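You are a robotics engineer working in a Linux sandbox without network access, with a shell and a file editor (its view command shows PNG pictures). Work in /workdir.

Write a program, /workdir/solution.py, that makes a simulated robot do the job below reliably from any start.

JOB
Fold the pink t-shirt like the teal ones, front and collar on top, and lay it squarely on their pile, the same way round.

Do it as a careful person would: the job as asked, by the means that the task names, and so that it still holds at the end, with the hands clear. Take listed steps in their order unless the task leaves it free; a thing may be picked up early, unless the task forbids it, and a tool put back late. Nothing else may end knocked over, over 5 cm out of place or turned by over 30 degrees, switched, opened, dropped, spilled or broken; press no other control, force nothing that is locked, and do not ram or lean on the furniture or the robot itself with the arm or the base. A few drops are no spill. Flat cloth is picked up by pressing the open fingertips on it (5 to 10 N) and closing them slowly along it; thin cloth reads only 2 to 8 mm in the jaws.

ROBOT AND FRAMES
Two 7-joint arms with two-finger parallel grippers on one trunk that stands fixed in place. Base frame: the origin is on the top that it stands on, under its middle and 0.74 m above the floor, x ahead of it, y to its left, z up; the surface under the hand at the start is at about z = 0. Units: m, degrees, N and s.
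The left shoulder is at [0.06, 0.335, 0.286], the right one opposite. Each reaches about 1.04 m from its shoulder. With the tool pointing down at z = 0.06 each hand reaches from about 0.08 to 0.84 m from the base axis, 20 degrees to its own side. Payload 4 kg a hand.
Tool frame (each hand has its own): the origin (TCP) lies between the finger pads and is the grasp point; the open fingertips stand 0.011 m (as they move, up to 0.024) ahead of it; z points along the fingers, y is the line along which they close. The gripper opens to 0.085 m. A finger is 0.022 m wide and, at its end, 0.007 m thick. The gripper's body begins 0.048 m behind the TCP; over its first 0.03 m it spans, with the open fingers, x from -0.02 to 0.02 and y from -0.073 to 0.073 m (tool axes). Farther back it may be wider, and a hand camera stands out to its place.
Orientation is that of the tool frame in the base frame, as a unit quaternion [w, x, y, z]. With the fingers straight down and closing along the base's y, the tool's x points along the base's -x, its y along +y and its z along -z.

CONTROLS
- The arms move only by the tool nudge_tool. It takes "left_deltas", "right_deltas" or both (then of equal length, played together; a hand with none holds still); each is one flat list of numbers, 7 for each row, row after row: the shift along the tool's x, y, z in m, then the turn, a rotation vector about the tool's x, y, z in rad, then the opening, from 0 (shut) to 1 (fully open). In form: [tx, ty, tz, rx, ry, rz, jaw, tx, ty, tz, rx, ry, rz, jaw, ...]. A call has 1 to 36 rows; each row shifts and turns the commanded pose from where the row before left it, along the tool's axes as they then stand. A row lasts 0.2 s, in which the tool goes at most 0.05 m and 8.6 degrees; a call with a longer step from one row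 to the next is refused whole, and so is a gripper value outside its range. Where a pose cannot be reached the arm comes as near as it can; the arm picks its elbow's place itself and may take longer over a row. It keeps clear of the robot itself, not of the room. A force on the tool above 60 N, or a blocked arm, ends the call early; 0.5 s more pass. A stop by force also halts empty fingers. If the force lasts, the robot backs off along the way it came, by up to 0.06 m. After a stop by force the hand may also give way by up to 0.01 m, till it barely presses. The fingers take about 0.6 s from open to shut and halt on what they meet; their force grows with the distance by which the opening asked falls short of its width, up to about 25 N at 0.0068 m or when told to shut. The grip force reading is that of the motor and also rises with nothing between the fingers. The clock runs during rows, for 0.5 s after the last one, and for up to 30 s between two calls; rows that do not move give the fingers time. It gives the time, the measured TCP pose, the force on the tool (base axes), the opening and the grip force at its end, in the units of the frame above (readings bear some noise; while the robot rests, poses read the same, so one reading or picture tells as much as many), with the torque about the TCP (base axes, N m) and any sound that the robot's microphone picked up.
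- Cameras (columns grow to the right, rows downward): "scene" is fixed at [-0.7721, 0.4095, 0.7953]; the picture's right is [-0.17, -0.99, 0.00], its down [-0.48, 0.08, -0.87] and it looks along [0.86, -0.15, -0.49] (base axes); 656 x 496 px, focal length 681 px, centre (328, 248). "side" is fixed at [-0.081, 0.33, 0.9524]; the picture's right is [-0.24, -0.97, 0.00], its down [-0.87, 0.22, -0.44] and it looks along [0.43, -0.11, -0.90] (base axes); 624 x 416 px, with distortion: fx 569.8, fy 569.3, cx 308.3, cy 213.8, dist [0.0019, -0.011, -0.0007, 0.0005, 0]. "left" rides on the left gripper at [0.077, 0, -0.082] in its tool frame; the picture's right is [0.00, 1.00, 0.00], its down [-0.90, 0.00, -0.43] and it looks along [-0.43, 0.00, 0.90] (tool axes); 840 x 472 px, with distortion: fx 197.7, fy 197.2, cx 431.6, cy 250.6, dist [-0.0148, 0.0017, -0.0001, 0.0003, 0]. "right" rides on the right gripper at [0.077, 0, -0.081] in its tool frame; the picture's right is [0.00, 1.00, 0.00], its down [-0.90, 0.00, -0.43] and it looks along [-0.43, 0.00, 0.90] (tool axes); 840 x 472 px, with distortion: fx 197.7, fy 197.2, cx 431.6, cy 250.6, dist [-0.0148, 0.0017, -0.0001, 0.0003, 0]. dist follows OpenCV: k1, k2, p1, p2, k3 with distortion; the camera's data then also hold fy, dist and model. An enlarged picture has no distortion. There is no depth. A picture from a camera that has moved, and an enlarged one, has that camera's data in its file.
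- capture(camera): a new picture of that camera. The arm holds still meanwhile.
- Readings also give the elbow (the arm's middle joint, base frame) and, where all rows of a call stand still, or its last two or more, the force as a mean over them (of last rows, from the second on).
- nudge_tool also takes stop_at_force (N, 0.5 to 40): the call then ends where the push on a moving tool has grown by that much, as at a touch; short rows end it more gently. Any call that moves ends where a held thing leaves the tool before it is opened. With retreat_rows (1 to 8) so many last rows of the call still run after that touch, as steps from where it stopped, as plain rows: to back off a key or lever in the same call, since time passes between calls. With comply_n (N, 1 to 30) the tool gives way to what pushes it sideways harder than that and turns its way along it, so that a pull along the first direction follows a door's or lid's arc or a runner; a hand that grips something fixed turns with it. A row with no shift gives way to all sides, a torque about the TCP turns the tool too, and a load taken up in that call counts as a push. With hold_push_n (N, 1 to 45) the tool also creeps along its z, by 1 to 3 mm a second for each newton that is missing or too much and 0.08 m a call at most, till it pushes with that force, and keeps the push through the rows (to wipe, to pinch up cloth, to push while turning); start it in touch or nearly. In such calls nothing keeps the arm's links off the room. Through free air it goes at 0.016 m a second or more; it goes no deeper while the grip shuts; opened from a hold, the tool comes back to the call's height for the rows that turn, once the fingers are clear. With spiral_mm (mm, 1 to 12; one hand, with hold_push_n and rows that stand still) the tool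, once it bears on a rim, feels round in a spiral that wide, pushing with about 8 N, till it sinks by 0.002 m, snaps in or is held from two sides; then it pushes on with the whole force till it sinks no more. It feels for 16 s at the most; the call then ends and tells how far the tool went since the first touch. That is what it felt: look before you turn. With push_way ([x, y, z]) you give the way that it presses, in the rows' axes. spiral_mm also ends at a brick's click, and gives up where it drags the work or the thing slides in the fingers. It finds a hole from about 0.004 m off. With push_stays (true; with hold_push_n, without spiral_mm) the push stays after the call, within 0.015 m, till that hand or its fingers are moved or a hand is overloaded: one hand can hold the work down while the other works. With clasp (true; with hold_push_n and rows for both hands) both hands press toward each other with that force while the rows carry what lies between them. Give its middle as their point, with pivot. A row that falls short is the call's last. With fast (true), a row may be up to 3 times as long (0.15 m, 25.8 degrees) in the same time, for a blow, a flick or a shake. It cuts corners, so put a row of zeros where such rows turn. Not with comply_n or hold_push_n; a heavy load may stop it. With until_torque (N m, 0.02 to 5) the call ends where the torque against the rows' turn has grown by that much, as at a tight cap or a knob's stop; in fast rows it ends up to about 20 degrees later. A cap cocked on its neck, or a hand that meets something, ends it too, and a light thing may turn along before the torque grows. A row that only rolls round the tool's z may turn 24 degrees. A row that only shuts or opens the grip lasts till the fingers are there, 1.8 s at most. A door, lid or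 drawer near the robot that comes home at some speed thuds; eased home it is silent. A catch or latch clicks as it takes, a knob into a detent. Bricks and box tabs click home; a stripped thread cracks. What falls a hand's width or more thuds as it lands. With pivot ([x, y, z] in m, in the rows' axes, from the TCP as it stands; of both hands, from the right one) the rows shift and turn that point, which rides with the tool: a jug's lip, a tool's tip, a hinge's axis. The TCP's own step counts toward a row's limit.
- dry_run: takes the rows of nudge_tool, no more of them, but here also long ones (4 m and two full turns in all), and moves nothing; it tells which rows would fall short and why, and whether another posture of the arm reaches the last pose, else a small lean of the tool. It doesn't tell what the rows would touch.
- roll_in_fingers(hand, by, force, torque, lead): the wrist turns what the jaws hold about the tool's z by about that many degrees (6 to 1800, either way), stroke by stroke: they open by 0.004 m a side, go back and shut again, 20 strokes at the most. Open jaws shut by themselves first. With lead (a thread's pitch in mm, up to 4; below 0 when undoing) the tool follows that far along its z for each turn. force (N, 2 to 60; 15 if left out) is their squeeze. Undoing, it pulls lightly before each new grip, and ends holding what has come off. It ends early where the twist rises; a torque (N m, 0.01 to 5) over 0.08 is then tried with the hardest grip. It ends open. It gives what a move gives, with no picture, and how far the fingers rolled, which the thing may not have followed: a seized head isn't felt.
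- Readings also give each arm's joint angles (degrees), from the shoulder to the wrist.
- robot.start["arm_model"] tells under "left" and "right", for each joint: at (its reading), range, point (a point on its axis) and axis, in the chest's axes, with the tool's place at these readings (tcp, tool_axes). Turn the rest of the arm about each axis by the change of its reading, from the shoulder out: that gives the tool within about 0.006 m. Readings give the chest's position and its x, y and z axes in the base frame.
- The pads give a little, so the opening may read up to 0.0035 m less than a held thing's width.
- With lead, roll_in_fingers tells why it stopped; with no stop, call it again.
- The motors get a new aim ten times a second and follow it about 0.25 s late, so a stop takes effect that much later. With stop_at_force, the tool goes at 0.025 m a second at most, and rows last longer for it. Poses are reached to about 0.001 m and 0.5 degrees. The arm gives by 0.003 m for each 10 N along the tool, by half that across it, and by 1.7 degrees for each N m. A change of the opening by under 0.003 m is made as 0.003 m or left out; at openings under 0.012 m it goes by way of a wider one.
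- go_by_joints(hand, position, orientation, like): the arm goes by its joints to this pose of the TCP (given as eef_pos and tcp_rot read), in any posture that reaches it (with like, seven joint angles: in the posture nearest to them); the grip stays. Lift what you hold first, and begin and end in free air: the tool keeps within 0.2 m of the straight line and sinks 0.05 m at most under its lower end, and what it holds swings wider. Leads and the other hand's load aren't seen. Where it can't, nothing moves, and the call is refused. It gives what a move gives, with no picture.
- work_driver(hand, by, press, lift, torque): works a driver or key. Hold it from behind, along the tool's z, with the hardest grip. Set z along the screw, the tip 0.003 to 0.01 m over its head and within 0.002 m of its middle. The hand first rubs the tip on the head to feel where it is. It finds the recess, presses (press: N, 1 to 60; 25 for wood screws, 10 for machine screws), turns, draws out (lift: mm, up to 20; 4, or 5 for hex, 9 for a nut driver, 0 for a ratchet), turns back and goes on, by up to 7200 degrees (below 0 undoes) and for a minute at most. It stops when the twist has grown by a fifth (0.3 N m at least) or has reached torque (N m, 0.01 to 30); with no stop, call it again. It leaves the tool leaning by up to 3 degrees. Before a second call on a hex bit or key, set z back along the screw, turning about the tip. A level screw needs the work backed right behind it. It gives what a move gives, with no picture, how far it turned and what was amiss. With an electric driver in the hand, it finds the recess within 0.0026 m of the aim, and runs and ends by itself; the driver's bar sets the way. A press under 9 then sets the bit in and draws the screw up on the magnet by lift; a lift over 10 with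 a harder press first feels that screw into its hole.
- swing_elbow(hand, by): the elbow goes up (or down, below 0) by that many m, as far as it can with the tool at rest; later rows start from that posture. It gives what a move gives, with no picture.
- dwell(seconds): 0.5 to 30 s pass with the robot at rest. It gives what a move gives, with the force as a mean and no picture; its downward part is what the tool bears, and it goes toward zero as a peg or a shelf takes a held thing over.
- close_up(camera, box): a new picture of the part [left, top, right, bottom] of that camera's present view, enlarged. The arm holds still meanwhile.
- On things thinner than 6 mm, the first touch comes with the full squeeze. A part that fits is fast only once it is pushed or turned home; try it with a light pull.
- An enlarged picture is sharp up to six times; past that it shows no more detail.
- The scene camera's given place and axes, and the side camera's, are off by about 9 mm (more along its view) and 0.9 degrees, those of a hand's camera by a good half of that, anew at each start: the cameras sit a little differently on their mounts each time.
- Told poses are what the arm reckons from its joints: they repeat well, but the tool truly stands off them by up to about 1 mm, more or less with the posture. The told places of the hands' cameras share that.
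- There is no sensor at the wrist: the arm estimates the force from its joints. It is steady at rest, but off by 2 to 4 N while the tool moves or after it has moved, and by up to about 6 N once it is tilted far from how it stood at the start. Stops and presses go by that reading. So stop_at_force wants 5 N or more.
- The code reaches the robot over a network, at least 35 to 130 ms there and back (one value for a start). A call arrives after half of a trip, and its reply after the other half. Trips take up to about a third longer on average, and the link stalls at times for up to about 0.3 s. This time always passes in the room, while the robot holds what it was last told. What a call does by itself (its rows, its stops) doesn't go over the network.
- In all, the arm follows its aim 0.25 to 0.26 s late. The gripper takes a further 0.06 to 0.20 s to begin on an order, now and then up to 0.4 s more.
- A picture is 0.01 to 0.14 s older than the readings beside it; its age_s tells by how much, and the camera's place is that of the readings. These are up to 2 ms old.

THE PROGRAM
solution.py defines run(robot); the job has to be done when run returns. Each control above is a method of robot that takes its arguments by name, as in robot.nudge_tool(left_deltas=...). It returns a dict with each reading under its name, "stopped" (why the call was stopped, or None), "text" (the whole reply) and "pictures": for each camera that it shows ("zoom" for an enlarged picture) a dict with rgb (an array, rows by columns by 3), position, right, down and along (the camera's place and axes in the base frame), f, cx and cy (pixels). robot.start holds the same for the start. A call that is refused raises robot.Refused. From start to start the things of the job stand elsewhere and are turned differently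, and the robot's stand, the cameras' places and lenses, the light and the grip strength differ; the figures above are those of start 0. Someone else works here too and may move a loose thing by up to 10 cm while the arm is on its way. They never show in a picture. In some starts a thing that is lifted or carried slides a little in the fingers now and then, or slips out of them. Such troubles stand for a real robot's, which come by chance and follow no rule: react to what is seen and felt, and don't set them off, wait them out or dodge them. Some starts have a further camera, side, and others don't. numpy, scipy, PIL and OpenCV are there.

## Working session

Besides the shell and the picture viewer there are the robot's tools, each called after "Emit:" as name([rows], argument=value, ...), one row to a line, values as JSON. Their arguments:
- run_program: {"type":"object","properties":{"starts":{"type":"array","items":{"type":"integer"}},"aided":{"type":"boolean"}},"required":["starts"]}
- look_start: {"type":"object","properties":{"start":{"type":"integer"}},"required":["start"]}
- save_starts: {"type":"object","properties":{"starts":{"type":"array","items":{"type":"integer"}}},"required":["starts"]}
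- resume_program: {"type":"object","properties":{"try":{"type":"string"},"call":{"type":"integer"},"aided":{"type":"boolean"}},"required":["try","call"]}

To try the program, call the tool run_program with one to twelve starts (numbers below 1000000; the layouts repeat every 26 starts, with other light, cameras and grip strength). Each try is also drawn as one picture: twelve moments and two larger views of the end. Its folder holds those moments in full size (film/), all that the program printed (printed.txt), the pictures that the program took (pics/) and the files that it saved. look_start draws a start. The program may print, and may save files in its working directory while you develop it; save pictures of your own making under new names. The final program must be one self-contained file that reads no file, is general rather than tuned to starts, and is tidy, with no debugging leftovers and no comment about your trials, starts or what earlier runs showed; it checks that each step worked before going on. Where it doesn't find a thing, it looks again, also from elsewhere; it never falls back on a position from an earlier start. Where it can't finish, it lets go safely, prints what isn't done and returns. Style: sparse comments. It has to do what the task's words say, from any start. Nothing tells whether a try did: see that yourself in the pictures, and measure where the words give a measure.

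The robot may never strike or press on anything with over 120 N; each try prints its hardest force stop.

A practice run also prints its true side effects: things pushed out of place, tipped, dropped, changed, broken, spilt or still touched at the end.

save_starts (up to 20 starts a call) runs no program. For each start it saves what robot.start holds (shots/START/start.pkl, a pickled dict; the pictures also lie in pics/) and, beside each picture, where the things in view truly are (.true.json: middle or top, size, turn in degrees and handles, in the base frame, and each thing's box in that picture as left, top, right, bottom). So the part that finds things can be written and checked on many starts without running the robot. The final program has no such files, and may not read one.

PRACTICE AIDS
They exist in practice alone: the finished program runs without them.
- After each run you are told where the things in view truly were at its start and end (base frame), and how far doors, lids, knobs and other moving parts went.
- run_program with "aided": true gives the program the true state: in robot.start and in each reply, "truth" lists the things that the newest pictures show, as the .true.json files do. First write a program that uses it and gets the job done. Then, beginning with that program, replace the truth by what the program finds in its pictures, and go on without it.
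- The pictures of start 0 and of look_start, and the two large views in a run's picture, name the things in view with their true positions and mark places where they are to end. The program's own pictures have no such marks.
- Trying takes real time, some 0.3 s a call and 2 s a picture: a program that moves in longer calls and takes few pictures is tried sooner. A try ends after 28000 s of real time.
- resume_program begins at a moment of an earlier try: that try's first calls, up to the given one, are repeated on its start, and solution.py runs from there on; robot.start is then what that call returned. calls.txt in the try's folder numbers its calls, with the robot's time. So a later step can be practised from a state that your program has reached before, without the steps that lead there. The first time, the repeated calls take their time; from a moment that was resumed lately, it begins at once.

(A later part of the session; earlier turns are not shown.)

View /workdir/tmp/m.jpg

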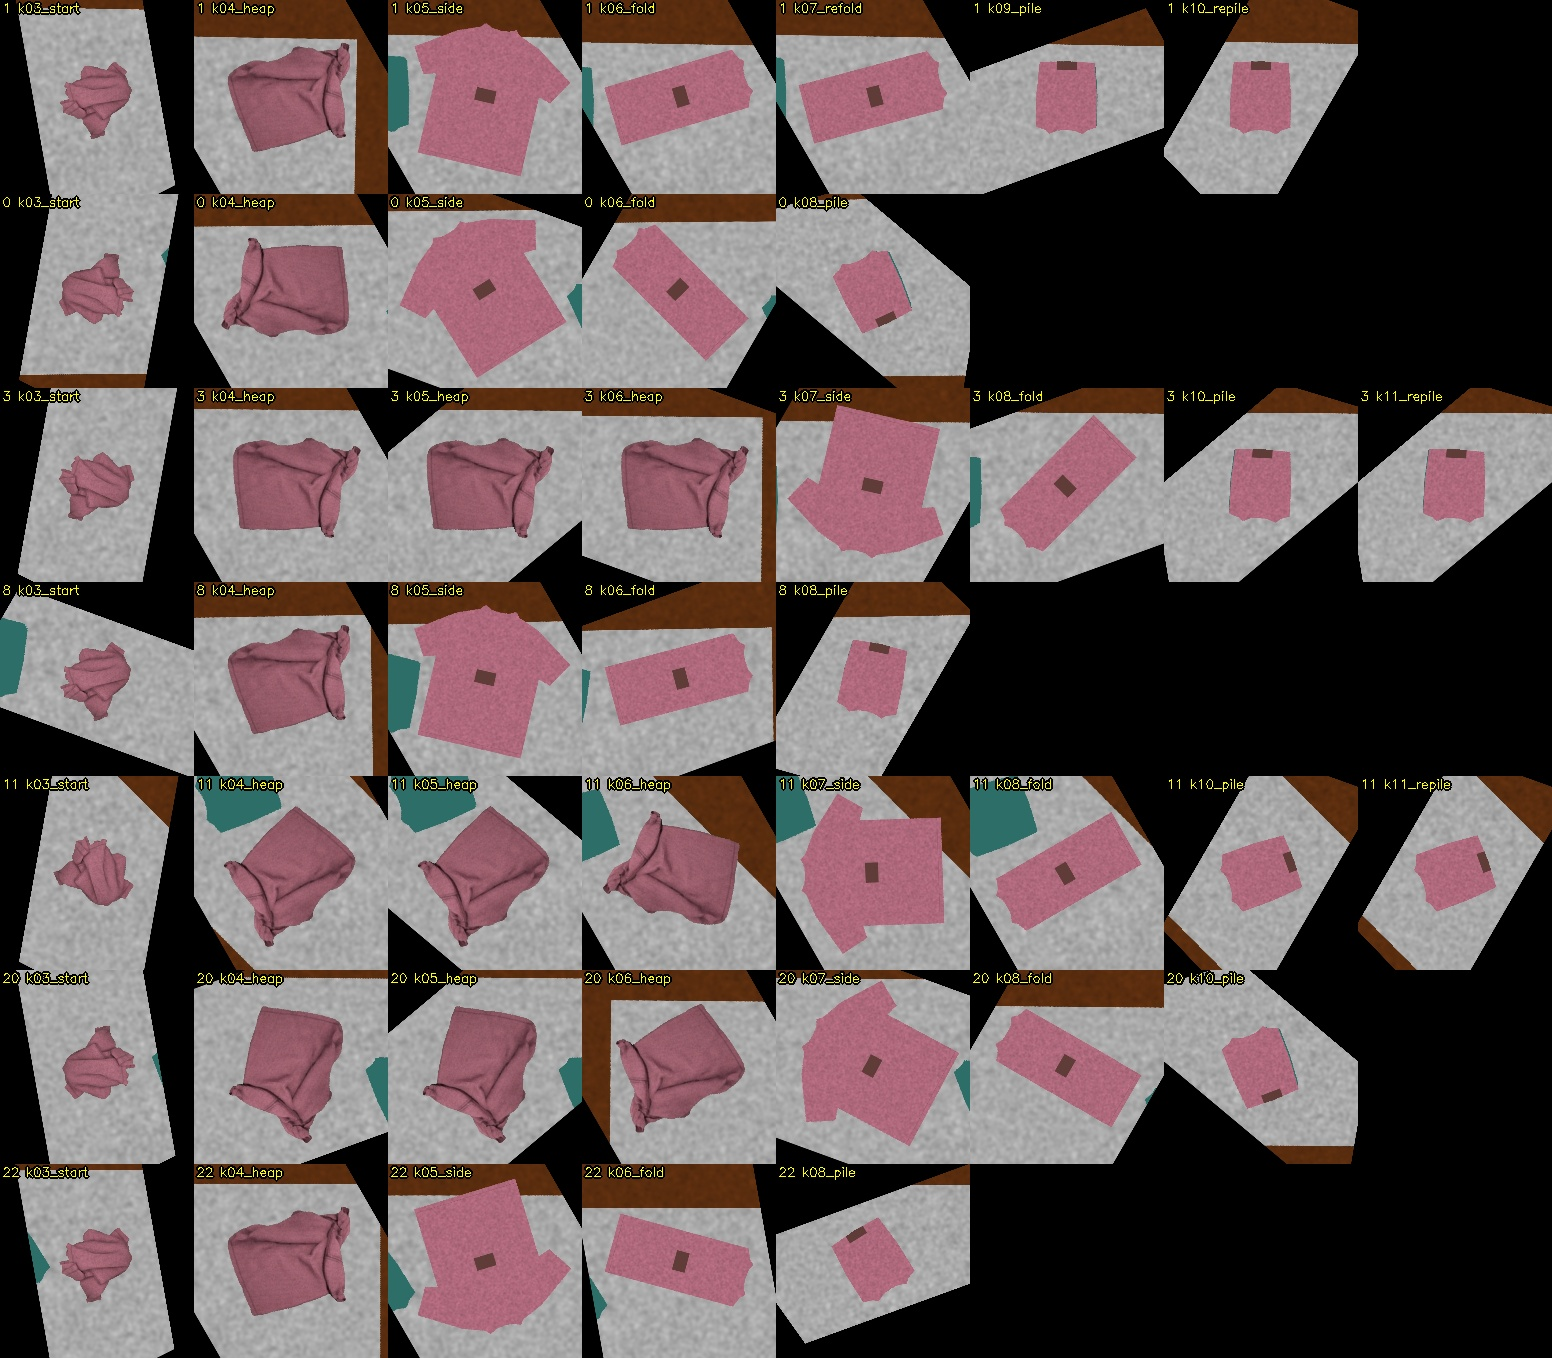

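```bash
cd /workdir; ls; ls src tmp mock runs | head -150; wc -l src/* x_exp.py
```

```text
base.py
kin.py
layouts.py
mock
p1.py
p2.py
p3.py
pics
runs
shots
solution.py
src
start0
tmp
x_exp.py
x_look.py
mock:
all.sh
mockbot.py
sim.py
try.py
try_exp.py
world.pkl
world.py

runs:
003_start2
004_start13
004_start2
004_start4
005_start1
005_start13
005_start14
005_start17
005_start19
005_start2
005_start21
005_start23
005_start24
005_start4
005_start5
005_start7
006_start0
006_start1
006_start11
006_start12
006_start16
006_start18
006_start20
006_start22
006_start24
006_start3
006_start6
006_start8
007_start1
008_start3
009_start1
009_start13
009_start14
009_start17
009_start19
009_start2
009_start21
009_start23
009_start24
009_start4
009_start5
009_start7
010_start2
011_start1
011_start13
011_start14
011_start17
011_start19
011_start2
011_start21
011_start23
011_start24
011_start4
011_start5
011_start7

src:
a_core.py
b_moves.py
c_sight.py
d_job.py

tmp:
D011.pkl
a.txt
b.txt
balls.py
big.py
c_sight_old.py
cal.py
cal2.py
col.py
g.jpg
grid.py
heap.py
lib.py
looks.pkl
m.jpg
m_right0.jpg
m_right1.jpg
m_scene0.jpg
m_scene1.jpg
m_side0.jpg
m_side1.jpg
mk
mont.py
ortho.py
story.py
t1.py
t2.py
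t3.py
t_cloth.py
t_fit.py
t_pile.py
t_table.py
t_tips.py
tale.py
top.jpg
top.py
  390 src/a_core.py
  108 src/b_moves.py
  420 src/c_sight.py
  254 src/d_job.py
  158 x_exp.py
 1330 total
```

```bash
cd /workdir; cat src/a_core.py
```

```text
"""Fold the pink t-shirt like the teal ones and lay it on their pile."""
import itertools

import cv2
import numpy as np
from scipy import ndimage, optimize
from scipy.spatial.transform import Rotation

HANDS = ('left', 'right')
UP = np.array([0.0, 0.0, 1.0])
JAW = 0.085
PAD = 0.022  # from the TCP to the ends of the shut fingers


def rot(axis, angle):
    angle = np.asarray(angle, float)
    i, j = (axis + 1) % 3, (axis + 2) % 3
    m = np.zeros(angle.shape + (3, 3))
    m[..., axis, axis] = 1
    m[..., i, i] = m[..., j, j] = np.cos(angle)
    m[..., j, i] = np.sin(angle)
    m[..., i, j] = -np.sin(angle)
    return m


def facing(yaw, tilt=0.0, side=0.0):
    """Fingers down, camera toward yaw; tilt swings the fingers toward the camera, side across it."""
    return rot(2, yaw) @ rot(1, -np.asarray(tilt)) @ rot(0, np.pi + np.asarray(side))


def rotvec(m):
    return Rotation.from_matrix(m).as_rotvec()


def turned(v):
    return Rotation.from_rotvec(v).as_matrix()


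def wrap(a):
    return (a + np.pi) % (2 * np.pi) - np.pi


def unit(v):
    return v / (np.linalg.norm(v, axis=-1, keepdims=True) + 1e-12)


def heading(v):
    return np.arctan2(v[..., 1], v[..., 0])


def along(a):
    return np.stack([np.cos(a), np.sin(a)], -1)


def perp(v):
    return np.stack([-v[..., 1], v[..., 0]], -1)


def dist(a, b):
    return np.linalg.norm(np.subtract(a, b), axis=-1)


def at(xy, z):
    return np.array([xy[0], xy[1], z], float)


def over(x, limit):
    return np.maximum(x - limit, 0)


# ---------------------------------------------------------------- arms

TOOL_BALLS = np.array([[0, 0, -0.22, 0.048], [0, 0, -0.14, 0.046], [0.05, 0.024, -0.163, 0.03], [0.05, -0.024, -0.163, 0.03],
                       [0, 0.024, -0.072, 0.039], [0, -0.024, -0.072, 0.039], [0.077, 0, -0.092, 0.024], [0, 0, -0.012, 0.026]])
RADII = np.r_[[0.066] * 3, [0.06] * 3, TOOL_BALLS[:, 3]]
POST = np.array([[0.01, 0, 0.05, 0.065]] + [[-0.06, 0, z, 0.03] for z in np.arange(0.1, 1.0, 0.05)])


class Arm:
    """The arm with its elbow up: angles are swing, shoulder, elbow, forearm roll, wrist, hand roll."""

    def __init__(self, model, chest):
        pts = np.array(model['point']) + chest
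        self.shoulder = at(pts[0], pts[1, 2])
        self.upper, self.fore = dist(pts[3], pts[1]), dist(pts[5], pts[3])
        self.hand = dist(np.array(model['tcp']) + chest, pts[5])
        self.sign = np.sign(model['axis'][0][2])
        self.limit = np.radians(model['range'])[[0, 1, 3, 4, 5, 6], 1]
        self.column = np.array([[*self.shoulder[:2], z, 0.052] for z in np.arange(0.03, 0.3, 0.05)])

    def solve(self, p, r):
        w = p - self.hand * r[..., 2] - self.shoulder
        reach = np.linalg.norm(w, axis=-1)
        bend = np.arccos(np.clip((reach ** 2 - self.upper ** 2 - self.fore ** 2) / (2 * self.upper * self.fore), -1, 1))
        lean = (np.arctan2(np.hypot(w[..., 0], w[..., 1]), w[..., 2])
                - np.arctan2(self.fore * np.sin(bend), self.upper + self.fore * np.cos(bend)))
        swing = heading(w)
        m = rot(1, -lean - bend) @ rot(2, -swing) @ r * [-1, -1, 1]
        roll = wrap(2 * np.arctan2(m[..., 1, 2], m[..., 0, 2])) / 2
        m = rot(2, -roll) @ m
        wrist = np.arctan2(m[..., 0, 2], m[..., 2, 2])
        return np.stack([swing, lean, bend, roll, wrist, np.arctan2(m[..., 1, 0], m[..., 1, 1])], -1)

    def links(self, q):
        upper = rot(2, q[..., 0]) @ rot(1, q[..., 1])
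        fore = upper @ rot(1, q[..., 2])
        r = fore @ rot(2, q[..., 3]) @ rot(1, q[..., 4]) @ rot(2, q[..., 5]) * [-1, -1, 1]
        elbow = self.shoulder + self.upper * upper[..., 2]
        wrist = elbow + self.fore * fore[..., 2]
        return wrist + self.hand * r[..., 2], r, elbow, wrist

    def balls(self, q, elbow=None):
        p, r, usual, wrist = self.links(q)
        elbow = usual if elbow is None else elbow
        arm = [a + (b - a) * k / 3 for a, b in ((self.shoulder, elbow), (elbow, wrist)) for k in (1, 2, 3)]
        return np.concatenate([np.stack(arm, -2), p[..., None, :] + TOOL_BALLS[:, :3] @ np.swapaxes(r, -1, -2)], -2)

    def strain(self, q):
        """Above 1 near the joints' ends and the singular postures."""
        d = np.degrees(np.abs(q))
        room = np.degrees(self.limit) - d
        return ((over(14, room[..., [0, 5]]) / 5) ** 2).sum(-1) + (over(7, room[..., 2]) / 2.5) ** 2 \
            + (over(10, room[..., 4]) / 4) ** 2 + (over(32, d[..., 2]) / 8) ** 2 + (over(d[..., 3], 35) / 25) ** 2 \
            + (over(d[..., 5], 110) / 120) ** 2

    def drift(self, path, q):
        """The angles and elbow places that the least joint motion gives along a path of poses."""
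        q, angles, elbows = np.insert(q, 2, 0), [], []
        for goal, turn in path:
            for _ in range(2):
                r, p, axes, points = np.eye(3), self.shoulder, [], []
                for axis, angle, length in zip((2, 1, 2, 1, 2, 1, 2), q, (0, 0, self.upper, 0, self.fore, 0, self.hand)):
                    axes.append(r[:, axis])
                    points.append(p)
                    r = r @ rot(axis, angle)
                    p = p + length * r[:, 2]
                jacobian = np.c_[np.cross(axes, p - points), axes].T
                error = np.r_[goal - p, np.cross((r * [-1, -1, 1]).T, turn.T).sum(0) / 2]
                q = q + jacobian.T @ np.linalg.solve(jacobian @ jacobian.T + 1e-4 * np.eye(6), error)
            angles.append(np.delete(q, 2))
            elbows.append(points[3])
        return np.array(angles), np.array(elbows)

    def joints(self, q):
        s = self.sign
        return np.degrees([s * q[0], q[1], 0, q[2], -s * q[3], q[4], -s * q[5]])


def gap(a, ra, b, rb):
    d = (a * a).sum(-1)[..., :, None] + (b * b).sum(-1)[..., None, :] - 2 * a @ np.swapaxes(b, -1, -2)
    return (np.sqrt(np.maximum(d, 0)) - ra[:, None] - rb).min((-1, -2))


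def crowding(clearance):
    return (over(0.03, clearance) / 0.014) ** 2


def lines(start, poses, pace=None, swing=0.145):
    """Straight lines through the poses, the hands in step."""
    rows, last = {h: [] for h in poses}, dict(start)
    for goals in zip(*poses.values()):
        goals = dict(zip(poses, goals))
        turn = {h: rotvec(last[h][1].T @ g['r']) for h, g in goals.items()}
        n = int(np.ceil(max(max(dist(g['p'], last[h][0]) / (pace or g['speed']), np.linalg.norm(turn[h]) / swing, 0.5)
                            for h, g in goals.items())))
        for h, g in goals.items():
            p, r = last[h]
            rows[h] += [(p + (g['p'] - p) * i / n, r @ turned(turn[h] * i / n)) for i in range(1, n + 1)]
            last[h] = g['p'], g['r']
    return rows


class Way:
    """A place for the fingertips. The jaws close along `jaws` (any way if None), give or take `slack` degrees;
    `level` keeps both tips at one height."""

    def __init__(self, p, jaws=None, slack=0, level=False, speed=0.04):
        self.p, self.jaws, self.slack, self.level, self.speed = np.array(p, float), jaws, slack, level, speed


class Planner:
    def __init__(self, start):
        self.arm = {h: Arm(start['arm_model'][h], np.array(start['chest position'])) for h in HANDS}
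        self.fixed = np.vstack([POST] + [a.column for a in self.arm.values()])
        self.walls = []

    def hindrance(self, hand, q, angles=None, elbow=None):
        arm = self.arm[hand]
        b = arm.balls(q, elbow)
        cost = arm.strain(q) if angles is None else arm.strain(angles * [1, 1, 1, 0.3, 1, 1])
        cost = cost + crowding(gap(b[..., 3:, :], RADII[3:], self.fixed[:, :3], self.fixed[:, 3]) + 0.005)
        cost = cost + crowding((b[..., :-1, 2] - RADII[:-1]).min(-1) + 0.005)
        for normal, offset in self.walls:
            cost = cost + crowding((offset - b[..., :2] @ normal - RADII).min(-1) - 0.01)
        return cost, b

    def choices(self, hand, way, most=70):
        if way.jaws is None:
            yaws, twist = np.radians(np.arange(0, 360, 30)), np.zeros(12)
        else:
            offs = np.radians(np.arange(-(way.slack // 15), way.slack // 15 + 1) * 15)
            twist = np.r_[offs, offs + np.pi]
            yaws = way.jaws + np.pi / 2 + twist
        tilts = np.radians([0, -10, 10, -20, 20, -30, 30, -40, 40])
        sides = np.radians([0] if way.level else [0, -15, 15, -30, 30])
        k, tilt, side = (g.ravel() for g in np.meshgrid(np.arange(len(yaws)), tilts, sides))
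        r = facing(yaws[k], tilt, side)
        p = way.p - PAD * r[..., 2] + np.outer(0.011 * np.abs(np.sin(tilt)) * way.level, UP)
        q = self.arm[hand].solve(p, r)
        cost, balls = self.hindrance(hand, q)
        hard = cost.copy()
        cost = cost + (tilt / 0.6) ** 2 * (1.0 if way.level else 0.25) + (side / 0.6) ** 2 * 0.4
        cost = cost + 0.3 * (wrap(2 * twist[k]) / 2) ** 2 / np.radians(max(way.slack, 15)) ** 2
        rank = np.zeros(len(k))
        for i in range(len(yaws)):
            rank[k == i] = cost[k == i].argsort().argsort()
        keep = np.lexsort((cost, rank + 100 * (hard > 12)))[:most]
        return dict(p=p[keep], r=r[keep], q=q[keep], cost=cost[keep], hard=hard[keep], balls=balls[keep], twist=twist[k][keep],
                    bound=way.jaws is not None)

    def plan(self, tracks, now=None):
        """Best tool orientations along both hands' tracks: total cost, worst hindrance, poses by hand."""
        count = len(tracks['left'])
        steps = [[self.choices(h, tracks[h][k]) for h in HANDS] for k in range(count)]
        total, back, pairs = None, [], []
        for k, (a, b) in enumerate(steps):
            pair = crowding(gap(a['balls'][:, None], RADII, b['balls'][None], RADII))
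            pairs.append(pair)
            here = pair + a['cost'][:, None] + b['cost']
            if k == 0:
                if now:
                    first = [self.change(now[h], c) for h, c in zip(HANDS, steps[0])]
                    here = here + first[0].T + first[1]
                total = here
                continue
            ta, tb = (self.change(u, v) for u, v in zip(steps[k - 1], steps[k]))
            part = total[:, None, :] + ta[:, :, None]
            ia, part = part.argmin(0), part.min(0)
            part = part[:, :, None] + tb[None]
            back.append((ia, part.argmin(1)))
            total = part.min(1) + here
        i, j = np.unravel_index(total.argmin(), total.shape)
        picks = [(i, j)]
        for ia, ib in back[::-1]:
            j = ib[i, j]
            i = ia[i, j]
            picks.insert(0, (i, j))
        worst = max(pair[i, j] + max(a['hard'][i], b['hard'][j]) for pair, (a, b), (i, j) in zip(pairs, steps, picks))
        poses = {h: [dict({key: s[n][key][ij[n]] for key in ('p', 'r', 'q', 'twist')}, speed=w.speed, bound=s[n]['bound'])
                     for s, ij, w in zip(steps, picks, tracks[h])] for n, h in enumerate(HANDS)}
        return total.min(), worst, poses

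    def rehearse(self, poses):
        """The worst hindrance on the lines between the poses, with the elbows where they would drift."""
        rows = lines({h: (poses[h][0]['p'], poses[h][0]['r']) for h in HANDS}, poses, pace=0.06, swing=0.25)
        cost, balls = 0, []
        for h in HANDS:
            q = self.arm[h].solve(*(np.array(x) for x in zip(*rows[h])))
            c, b = self.hindrance(h, q, *self.arm[h].drift(rows[h], poses[h][0]['q']))
            cost = cost + c
            balls.append(b)
        return (cost + crowding(gap(balls[0], RADII, balls[1], RADII))).max()

    def choose(self, options, rehearsals=4):
        """The best of several (cost, steps, label): its cost, worst hindrance, poses and label."""
        plans = []
        for extra, steps, label in options:
            cost, worst, poses = self.plan({h: [s[h] for s in steps] for h in HANDS})
            plans.append([cost + extra, worst, poses, label])
        plans.sort(key=lambda plan: plan[0])
        for k, plan in enumerate(plans[:rehearsals]):
            if k and plan[0] > min(p[0] for p in plans[:k]):
                break
            worst = self.rehearse(plan[2])
            plan[:2] = plan[0] + over(worst, plan[1]), max(worst, plan[1])
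        return min(plans[:max(rehearsals, 1)], key=lambda plan: plan[0])

    @staticmethod
    def change(u, v):
        dq = np.atleast_2d(u['q'])[:, None] - v['q']
        dq[..., 5] += dq[..., 3] * np.cos(v['q'][:, 4])
        cost = (dq ** 2) @ [0.5, 0.5, 0.5, 0.5, 1.0, 0.4] + 100.0 * (np.abs(dq[..., 5]) > 2.6) + 100.0 * (np.abs(dq[..., 3]) > 1.7)
        ru = u['r'].reshape(-1, 3, 3)
        cost = cost + 2.0 * ((ru[:, None, :, 2] - v['r'][:, :, 2]) ** 2).sum(-1)
        if u['bound'] and v['bound']:
            cost = cost + 5.0 * wrap(np.atleast_1d(u['twist'])[:, None] - v['twist']) ** 2
        return cost


class Robot:
    def __init__(self, robot):
        self.link, self.state = robot, robot.start
        self.planner = Planner(robot.start)
        self.arm = self.planner.arm
        self.jaw = {h: min(1.0, robot.start[h + '_opening'] / JAW) for h in HANDS}

    def pose(self, hand):
        w, x, y, z = self.state[hand + '_tcp_rot']
        return np.array(self.state[hand + '_eef_pos']), Rotation.from_quat([x, y, z, w]).as_matrix()

    def tip(self, hand):
        p, r = self.pose(hand)
        return p + PAD * r[:, 2]

    def posture(self, hand):
        return self.arm[hand].solve(*self.pose(hand))

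    def holds(self, hand):
        return self.jaw[hand] == 0 and self.state[hand + '_opening'] > 0.0009

    def play(self, rows, **options):
        """rows: for each hand a list of (position, rotation, opening). Returns why it stopped, if it did."""
        for first in range(0, len(next(iter(rows.values()))), 36):
            args = {}
            for hand, path in rows.items():
                p, r = self.pose(hand)
                flat = []
                for p1, r1, jaw in path[first:first + 36]:
                    longest = 0.14 if options.get('fast') else 0.0495
                    shift, turn = r.T @ (p1 - p), rotvec(r.T @ r1)
                    shift *= min(1, longest / (np.linalg.norm(shift) + 1e-12))
                    turn *= min(1, 3 * longest / (np.linalg.norm(turn) + 1e-12))
                    flat += [*shift, *turn, min(max(jaw, 0), 1)]
                    p, r = p + r @ shift, r @ turned(turn)
                args[hand + '_deltas'] = [float(v) for v in flat]
                self.jaw[hand] = flat[-1]
            self.state = self.link.nudge_tool(**args, **options)
            if self.state['stopped']:
                return self.state['stopped']
        return None

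    def rows(self, poses, jaw=None):
        rows = lines({h: self.pose(h) for h in poses}, poses)
        return {h: [(p, r, (jaw or {}).get(h, self.jaw[h])) for p, r in rows[h]] for h in rows}

    def follow(self, poses, jaw=None, **options):
        return self.play(self.rows(poses, jaw), **options)

    def shift(self, moves, speed=0.04, jaw=None, **options):
        return self.follow({h: [dict(p=self.pose(h)[0] + d, r=self.pose(h)[1], speed=speed)] for h, d in moves.items()}, jaw, **options)

    def straighten(self, hand, q=None):
        """Brings the elbow back over the line from shoulder to hand, and the arm to the angles q if given."""
        arm = self.arm[hand]
        p, r = self.pose(hand) if q is None else arm.links(q)[:2]
        like = arm.joints(self.posture(hand) if q is None else q)
        if np.abs(like - self.state[hand + '_joint angles']).max() < 12:
            return True
        x, y, z, w = Rotation.from_matrix(r).as_quat()
        try:
            self.state = self.link.go_by_joints(hand=hand, position=p.tolist(), orientation=[float(v) for v in (w, x, y, z)],
                                                like=like.tolist())
        except self.link.Refused:
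            return False
        return not self.state['stopped']

    def travel(self, goal, jaw=None):
        """Empty hands through free air to the arm angles in goal."""
        for _ in range(3):
            start = {h: self.posture(h) for h in HANDS}
            end = {h: goal.get(h, start[h]) for h in HANDS}
            s = np.linspace(0, 1, 241)
            timings = [(s, s), (s ** 0.5, s ** 2), (s ** 2, s ** 0.5), (np.minimum(2 * s, 1), over(2 * s, 1)),
                       (over(2 * s, 1), np.minimum(2 * s, 1))]
            best = None
            for n, (timing, rise) in enumerate(itertools.product(timings, ((0, 0), (1, 1), (1, 0), (0, 1)))):
                q, balls, cost = {}, [], 0
                for h, t, up in zip(HANDS, timing, rise):
                    q[h] = start[h] + np.outer(t, end[h] - start[h])
                    q[h] = q[h] + np.outer(np.sin(np.pi * t) * up * (h in goal), [0, -0.25, 0, 0, 0.25, 0])
                    c, b = self.planner.hindrance(h, q[h][::8])
                    floor = min(b[0, -1, 2], b[-1, -1, 2], 0.13) - 0.005
                    cost = cost + c + (over(floor, b[:, -1, 2]) / 0.01) ** 2
                    balls.append(b)
                cost = (cost + crowding(gap(balls[0], RADII, balls[1], RADII))).max() + 0.02 * n
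                if best is None or cost < best[0]:
                    best = cost, q
            path = {h: self.arm[h].links(best[1][h])[:2] for h in HANDS}
            effort = np.max([np.maximum(dist(p[1:], p[:-1]) / 0.044, np.linalg.norm(
                rotvec(np.swapaxes(r[:-1], 1, 2) @ r[1:]), axis=1) / 0.13) for p, r in path.values()], 0)
            effort = np.r_[0, np.cumsum(effort)]
            marks = np.searchsorted(effort, np.linspace(0, effort[-1], int(effort[-1]) + 2)[1:]).clip(0, 240)
            marks[-1] = 240
            self.play({h: [(path[h][0][i], path[h][1][i], (jaw or {}).get(h, self.jaw[h])) for i in marks] for h in HANDS})
            for h in HANDS:
                self.straighten(h)
            if all(dist(self.pose(h)[0], path[h][0][-1]) < 0.006
                   and np.linalg.norm(rotvec(self.pose(h)[1].T @ path[h][1][-1])) < 0.05 for h in HANDS):
                return True
        return False
```

```bash
cd /workdir; cat src/b_moves.py
```

```text
# ---------------------------------------------------------------- handling cloth

def by_hand(steps):
    return {h: [s[h] for s in steps] for h in HANDS}


def part(poses, first, last=None):
    return {h: p[first:last] for h, p in poses.items()}


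def bar(centre, angle, span, z, slack=30, **how):
    """Both hands on a level line; the angle runs from the right hand to the left."""
    return {h: Way(at(centre + s * along(angle) * span / 2, z), angle + np.pi / 2, slack, **how) for h, s in zip(HANDS, (1, -1))}


def natural(angle):
    return wrap(angle - np.pi / 2) + np.pi / 2


def lift_steps(grips, centre, angle, span, height, floor=0.0, rise=0.12, slack=45):
    """From a pinch at the grips (left, right) up to hanging at centre."""
    c0, a0, s0 = np.mean(grips, 0), natural(heading(grips[0] - grips[1])), dist(*grips)
    steps = [bar(c0, a0, s0, floor, 0, level=True), bar(c0, a0, s0, rise, min(slack, 30))]
    count = max(2, int(np.ceil(abs(angle - a0) / 0.8)))
    for t in np.arange(1, count + 1) / count:
        steps.append(bar(c0 + (centre - c0) * t ** 1.3, a0 + (angle - a0) * t, s0 + (span - s0) * t, rise + (height - rise) * t ** 0.5, slack))
    return steps


class Hands(Robot):
    def __init__(self, robot):
        super().__init__(robot)
        self.mount = {}
        for h in HANDS:
            (p, r), cam = self.pose(h), robot.start['pictures'][h]
            self.mount[h] = r.T @ (cam['position'] - p), r.T @ np.array([cam['right'], cam['down'], cam['along']]).T

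    def vantage(self, points):
        """Arm angles from which both hand cameras see the points."""
        centre, found = points.mean(0), {}
        for h, side in zip(HANDS, (1, -1)):
            dx, dy, z, yaw, tilt = (g.ravel() for g in np.meshgrid([-0.06, 0.02, 0.1], [0.04, 0.13, 0.22, 0.32], [0.26, 0.34, 0.42, 0.48],
                                                                   np.radians(np.arange(0, 360, 20)), [-0.4, -0.2, 0, 0.2, 0.4]))
            p, r = np.c_[centre[0] + dx, centre[1] + side * dy, z], facing(yaw, tilt)
            q = self.arm[h].solve(p, r)
            cost, balls = self.planner.hindrance(h, q)
            eye = p + r @ self.mount[h][0]
            ray = (points - eye[:, None]) @ (r @ self.mount[h][1])
            x, y = (ray[..., k] / np.maximum(ray[..., 2], 0.01) for k in (0, 1))
            cost = cost + 40 * (over(np.abs(x), 1.6) + over(-y, 1.15) + over(y, 0.1)).mean(1)
            cost = cost + 2.0 * (dist(eye[:, :2], centre[:2]) / eye[:, 2]) ** 2 + 1.5 * z + 0.05 * ((q - self.posture(h)) ** 2).sum(1)
            keep = np.concatenate([np.flatnonzero(dy == d)[np.argsort(cost[dy == d])[:12]] for d in np.unique(dy)])
            found[h] = q[keep], cost[keep], balls[keep]
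        (qa, ca, ba), (qb, cb, bb) = found['left'], found['right']
        total = ca[:, None] + cb + crowding(gap(ba[:, None], RADII, bb[None], RADII) - 0.04)
        i, j = np.unravel_index(total.argmin(), total.shape)
        return {'left': qa[i], 'right': qb[j]}

    def hover(self, poses, width):
        goal = {h: self.arm[h].solve(poses[h][0]['p'] + 0.08 * UP, poses[h][0]['r']) for h in HANDS}
        return self.travel(goal, dict.fromkeys(HANDS, width / JAW))

    def pinch(self, poses, width, thick, push=7):
        """Presses the open fingertips on the cloth and shuts them."""
        if self.follow({h: [dict(poses[h][0], p=poses[h][0]['p'] + (thick + 0.003) * UP, speed=0.03)] for h in HANDS}):
            return False
        rows = {}
        for h in HANDS:
            p, r = self.pose(h)
            rows[h] = [(p + 0.0004 * (k % 2) * r[:, 0], r, share * width / JAW) for k, share in enumerate((1, 1, 1, 0.5, 0, 0, 0))]
        self.play(rows, hold_push_n=push)
        return all(self.holds(h) for h in HANDS)

    def carry(self, poses):
        """Follows the poses for as long as a hand holds the cloth."""
        rows = self.rows(poses)
        while True:
            before = sum(self.holds(h) for h in HANDS)
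            if not self.play(rows):
                return True
            if not 0 < sum(self.holds(h) for h in HANDS) < before:
                return False
            here = np.argmin(sum(dist([row[0] for row in rows[h]], self.pose(h)[0]) for h in rows))
            rows = part(rows, min(here + 1, len(rows['left']) - 1))

    def stretch(self, most):
        """Draws the hands apart until the cloth is taut, to `most` at the widest."""
        line = self.tip('left') - self.tip('right')
        out = unit(line * [1, 1, 0])
        room = (most - np.linalg.norm(line)) / 2
        if room > 0.002 and all(self.holds(h) for h in HANDS):
            if self.shift({'left': out * room, 'right': -out * room}, speed=0.004, stop_at_force=6) and all(self.holds(h) for h in HANDS):
                self.note('taut')
                self.shift({'left': -out * 0.006, 'right': out * 0.006})
        return dist(self.tip('left'), self.tip('right'))

    def let_go(self, slide=np.zeros(3), width=0.04):
        rows = {}
        for h in HANDS:
            p, r = self.pose(h)
            rows[h] = [(p + slide * t + 0.0004 * (k % 2) * UP, r, width / JAW) for k, t in enumerate((0, 0.1, 0.4, 0.7, 1))]
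            rows[h] += [(p + slide + z * UP, r, width / JAW) for z in (0.02, 0.05, 0.09)]
        self.play(rows)

    def note(self, *words):
        pass
```

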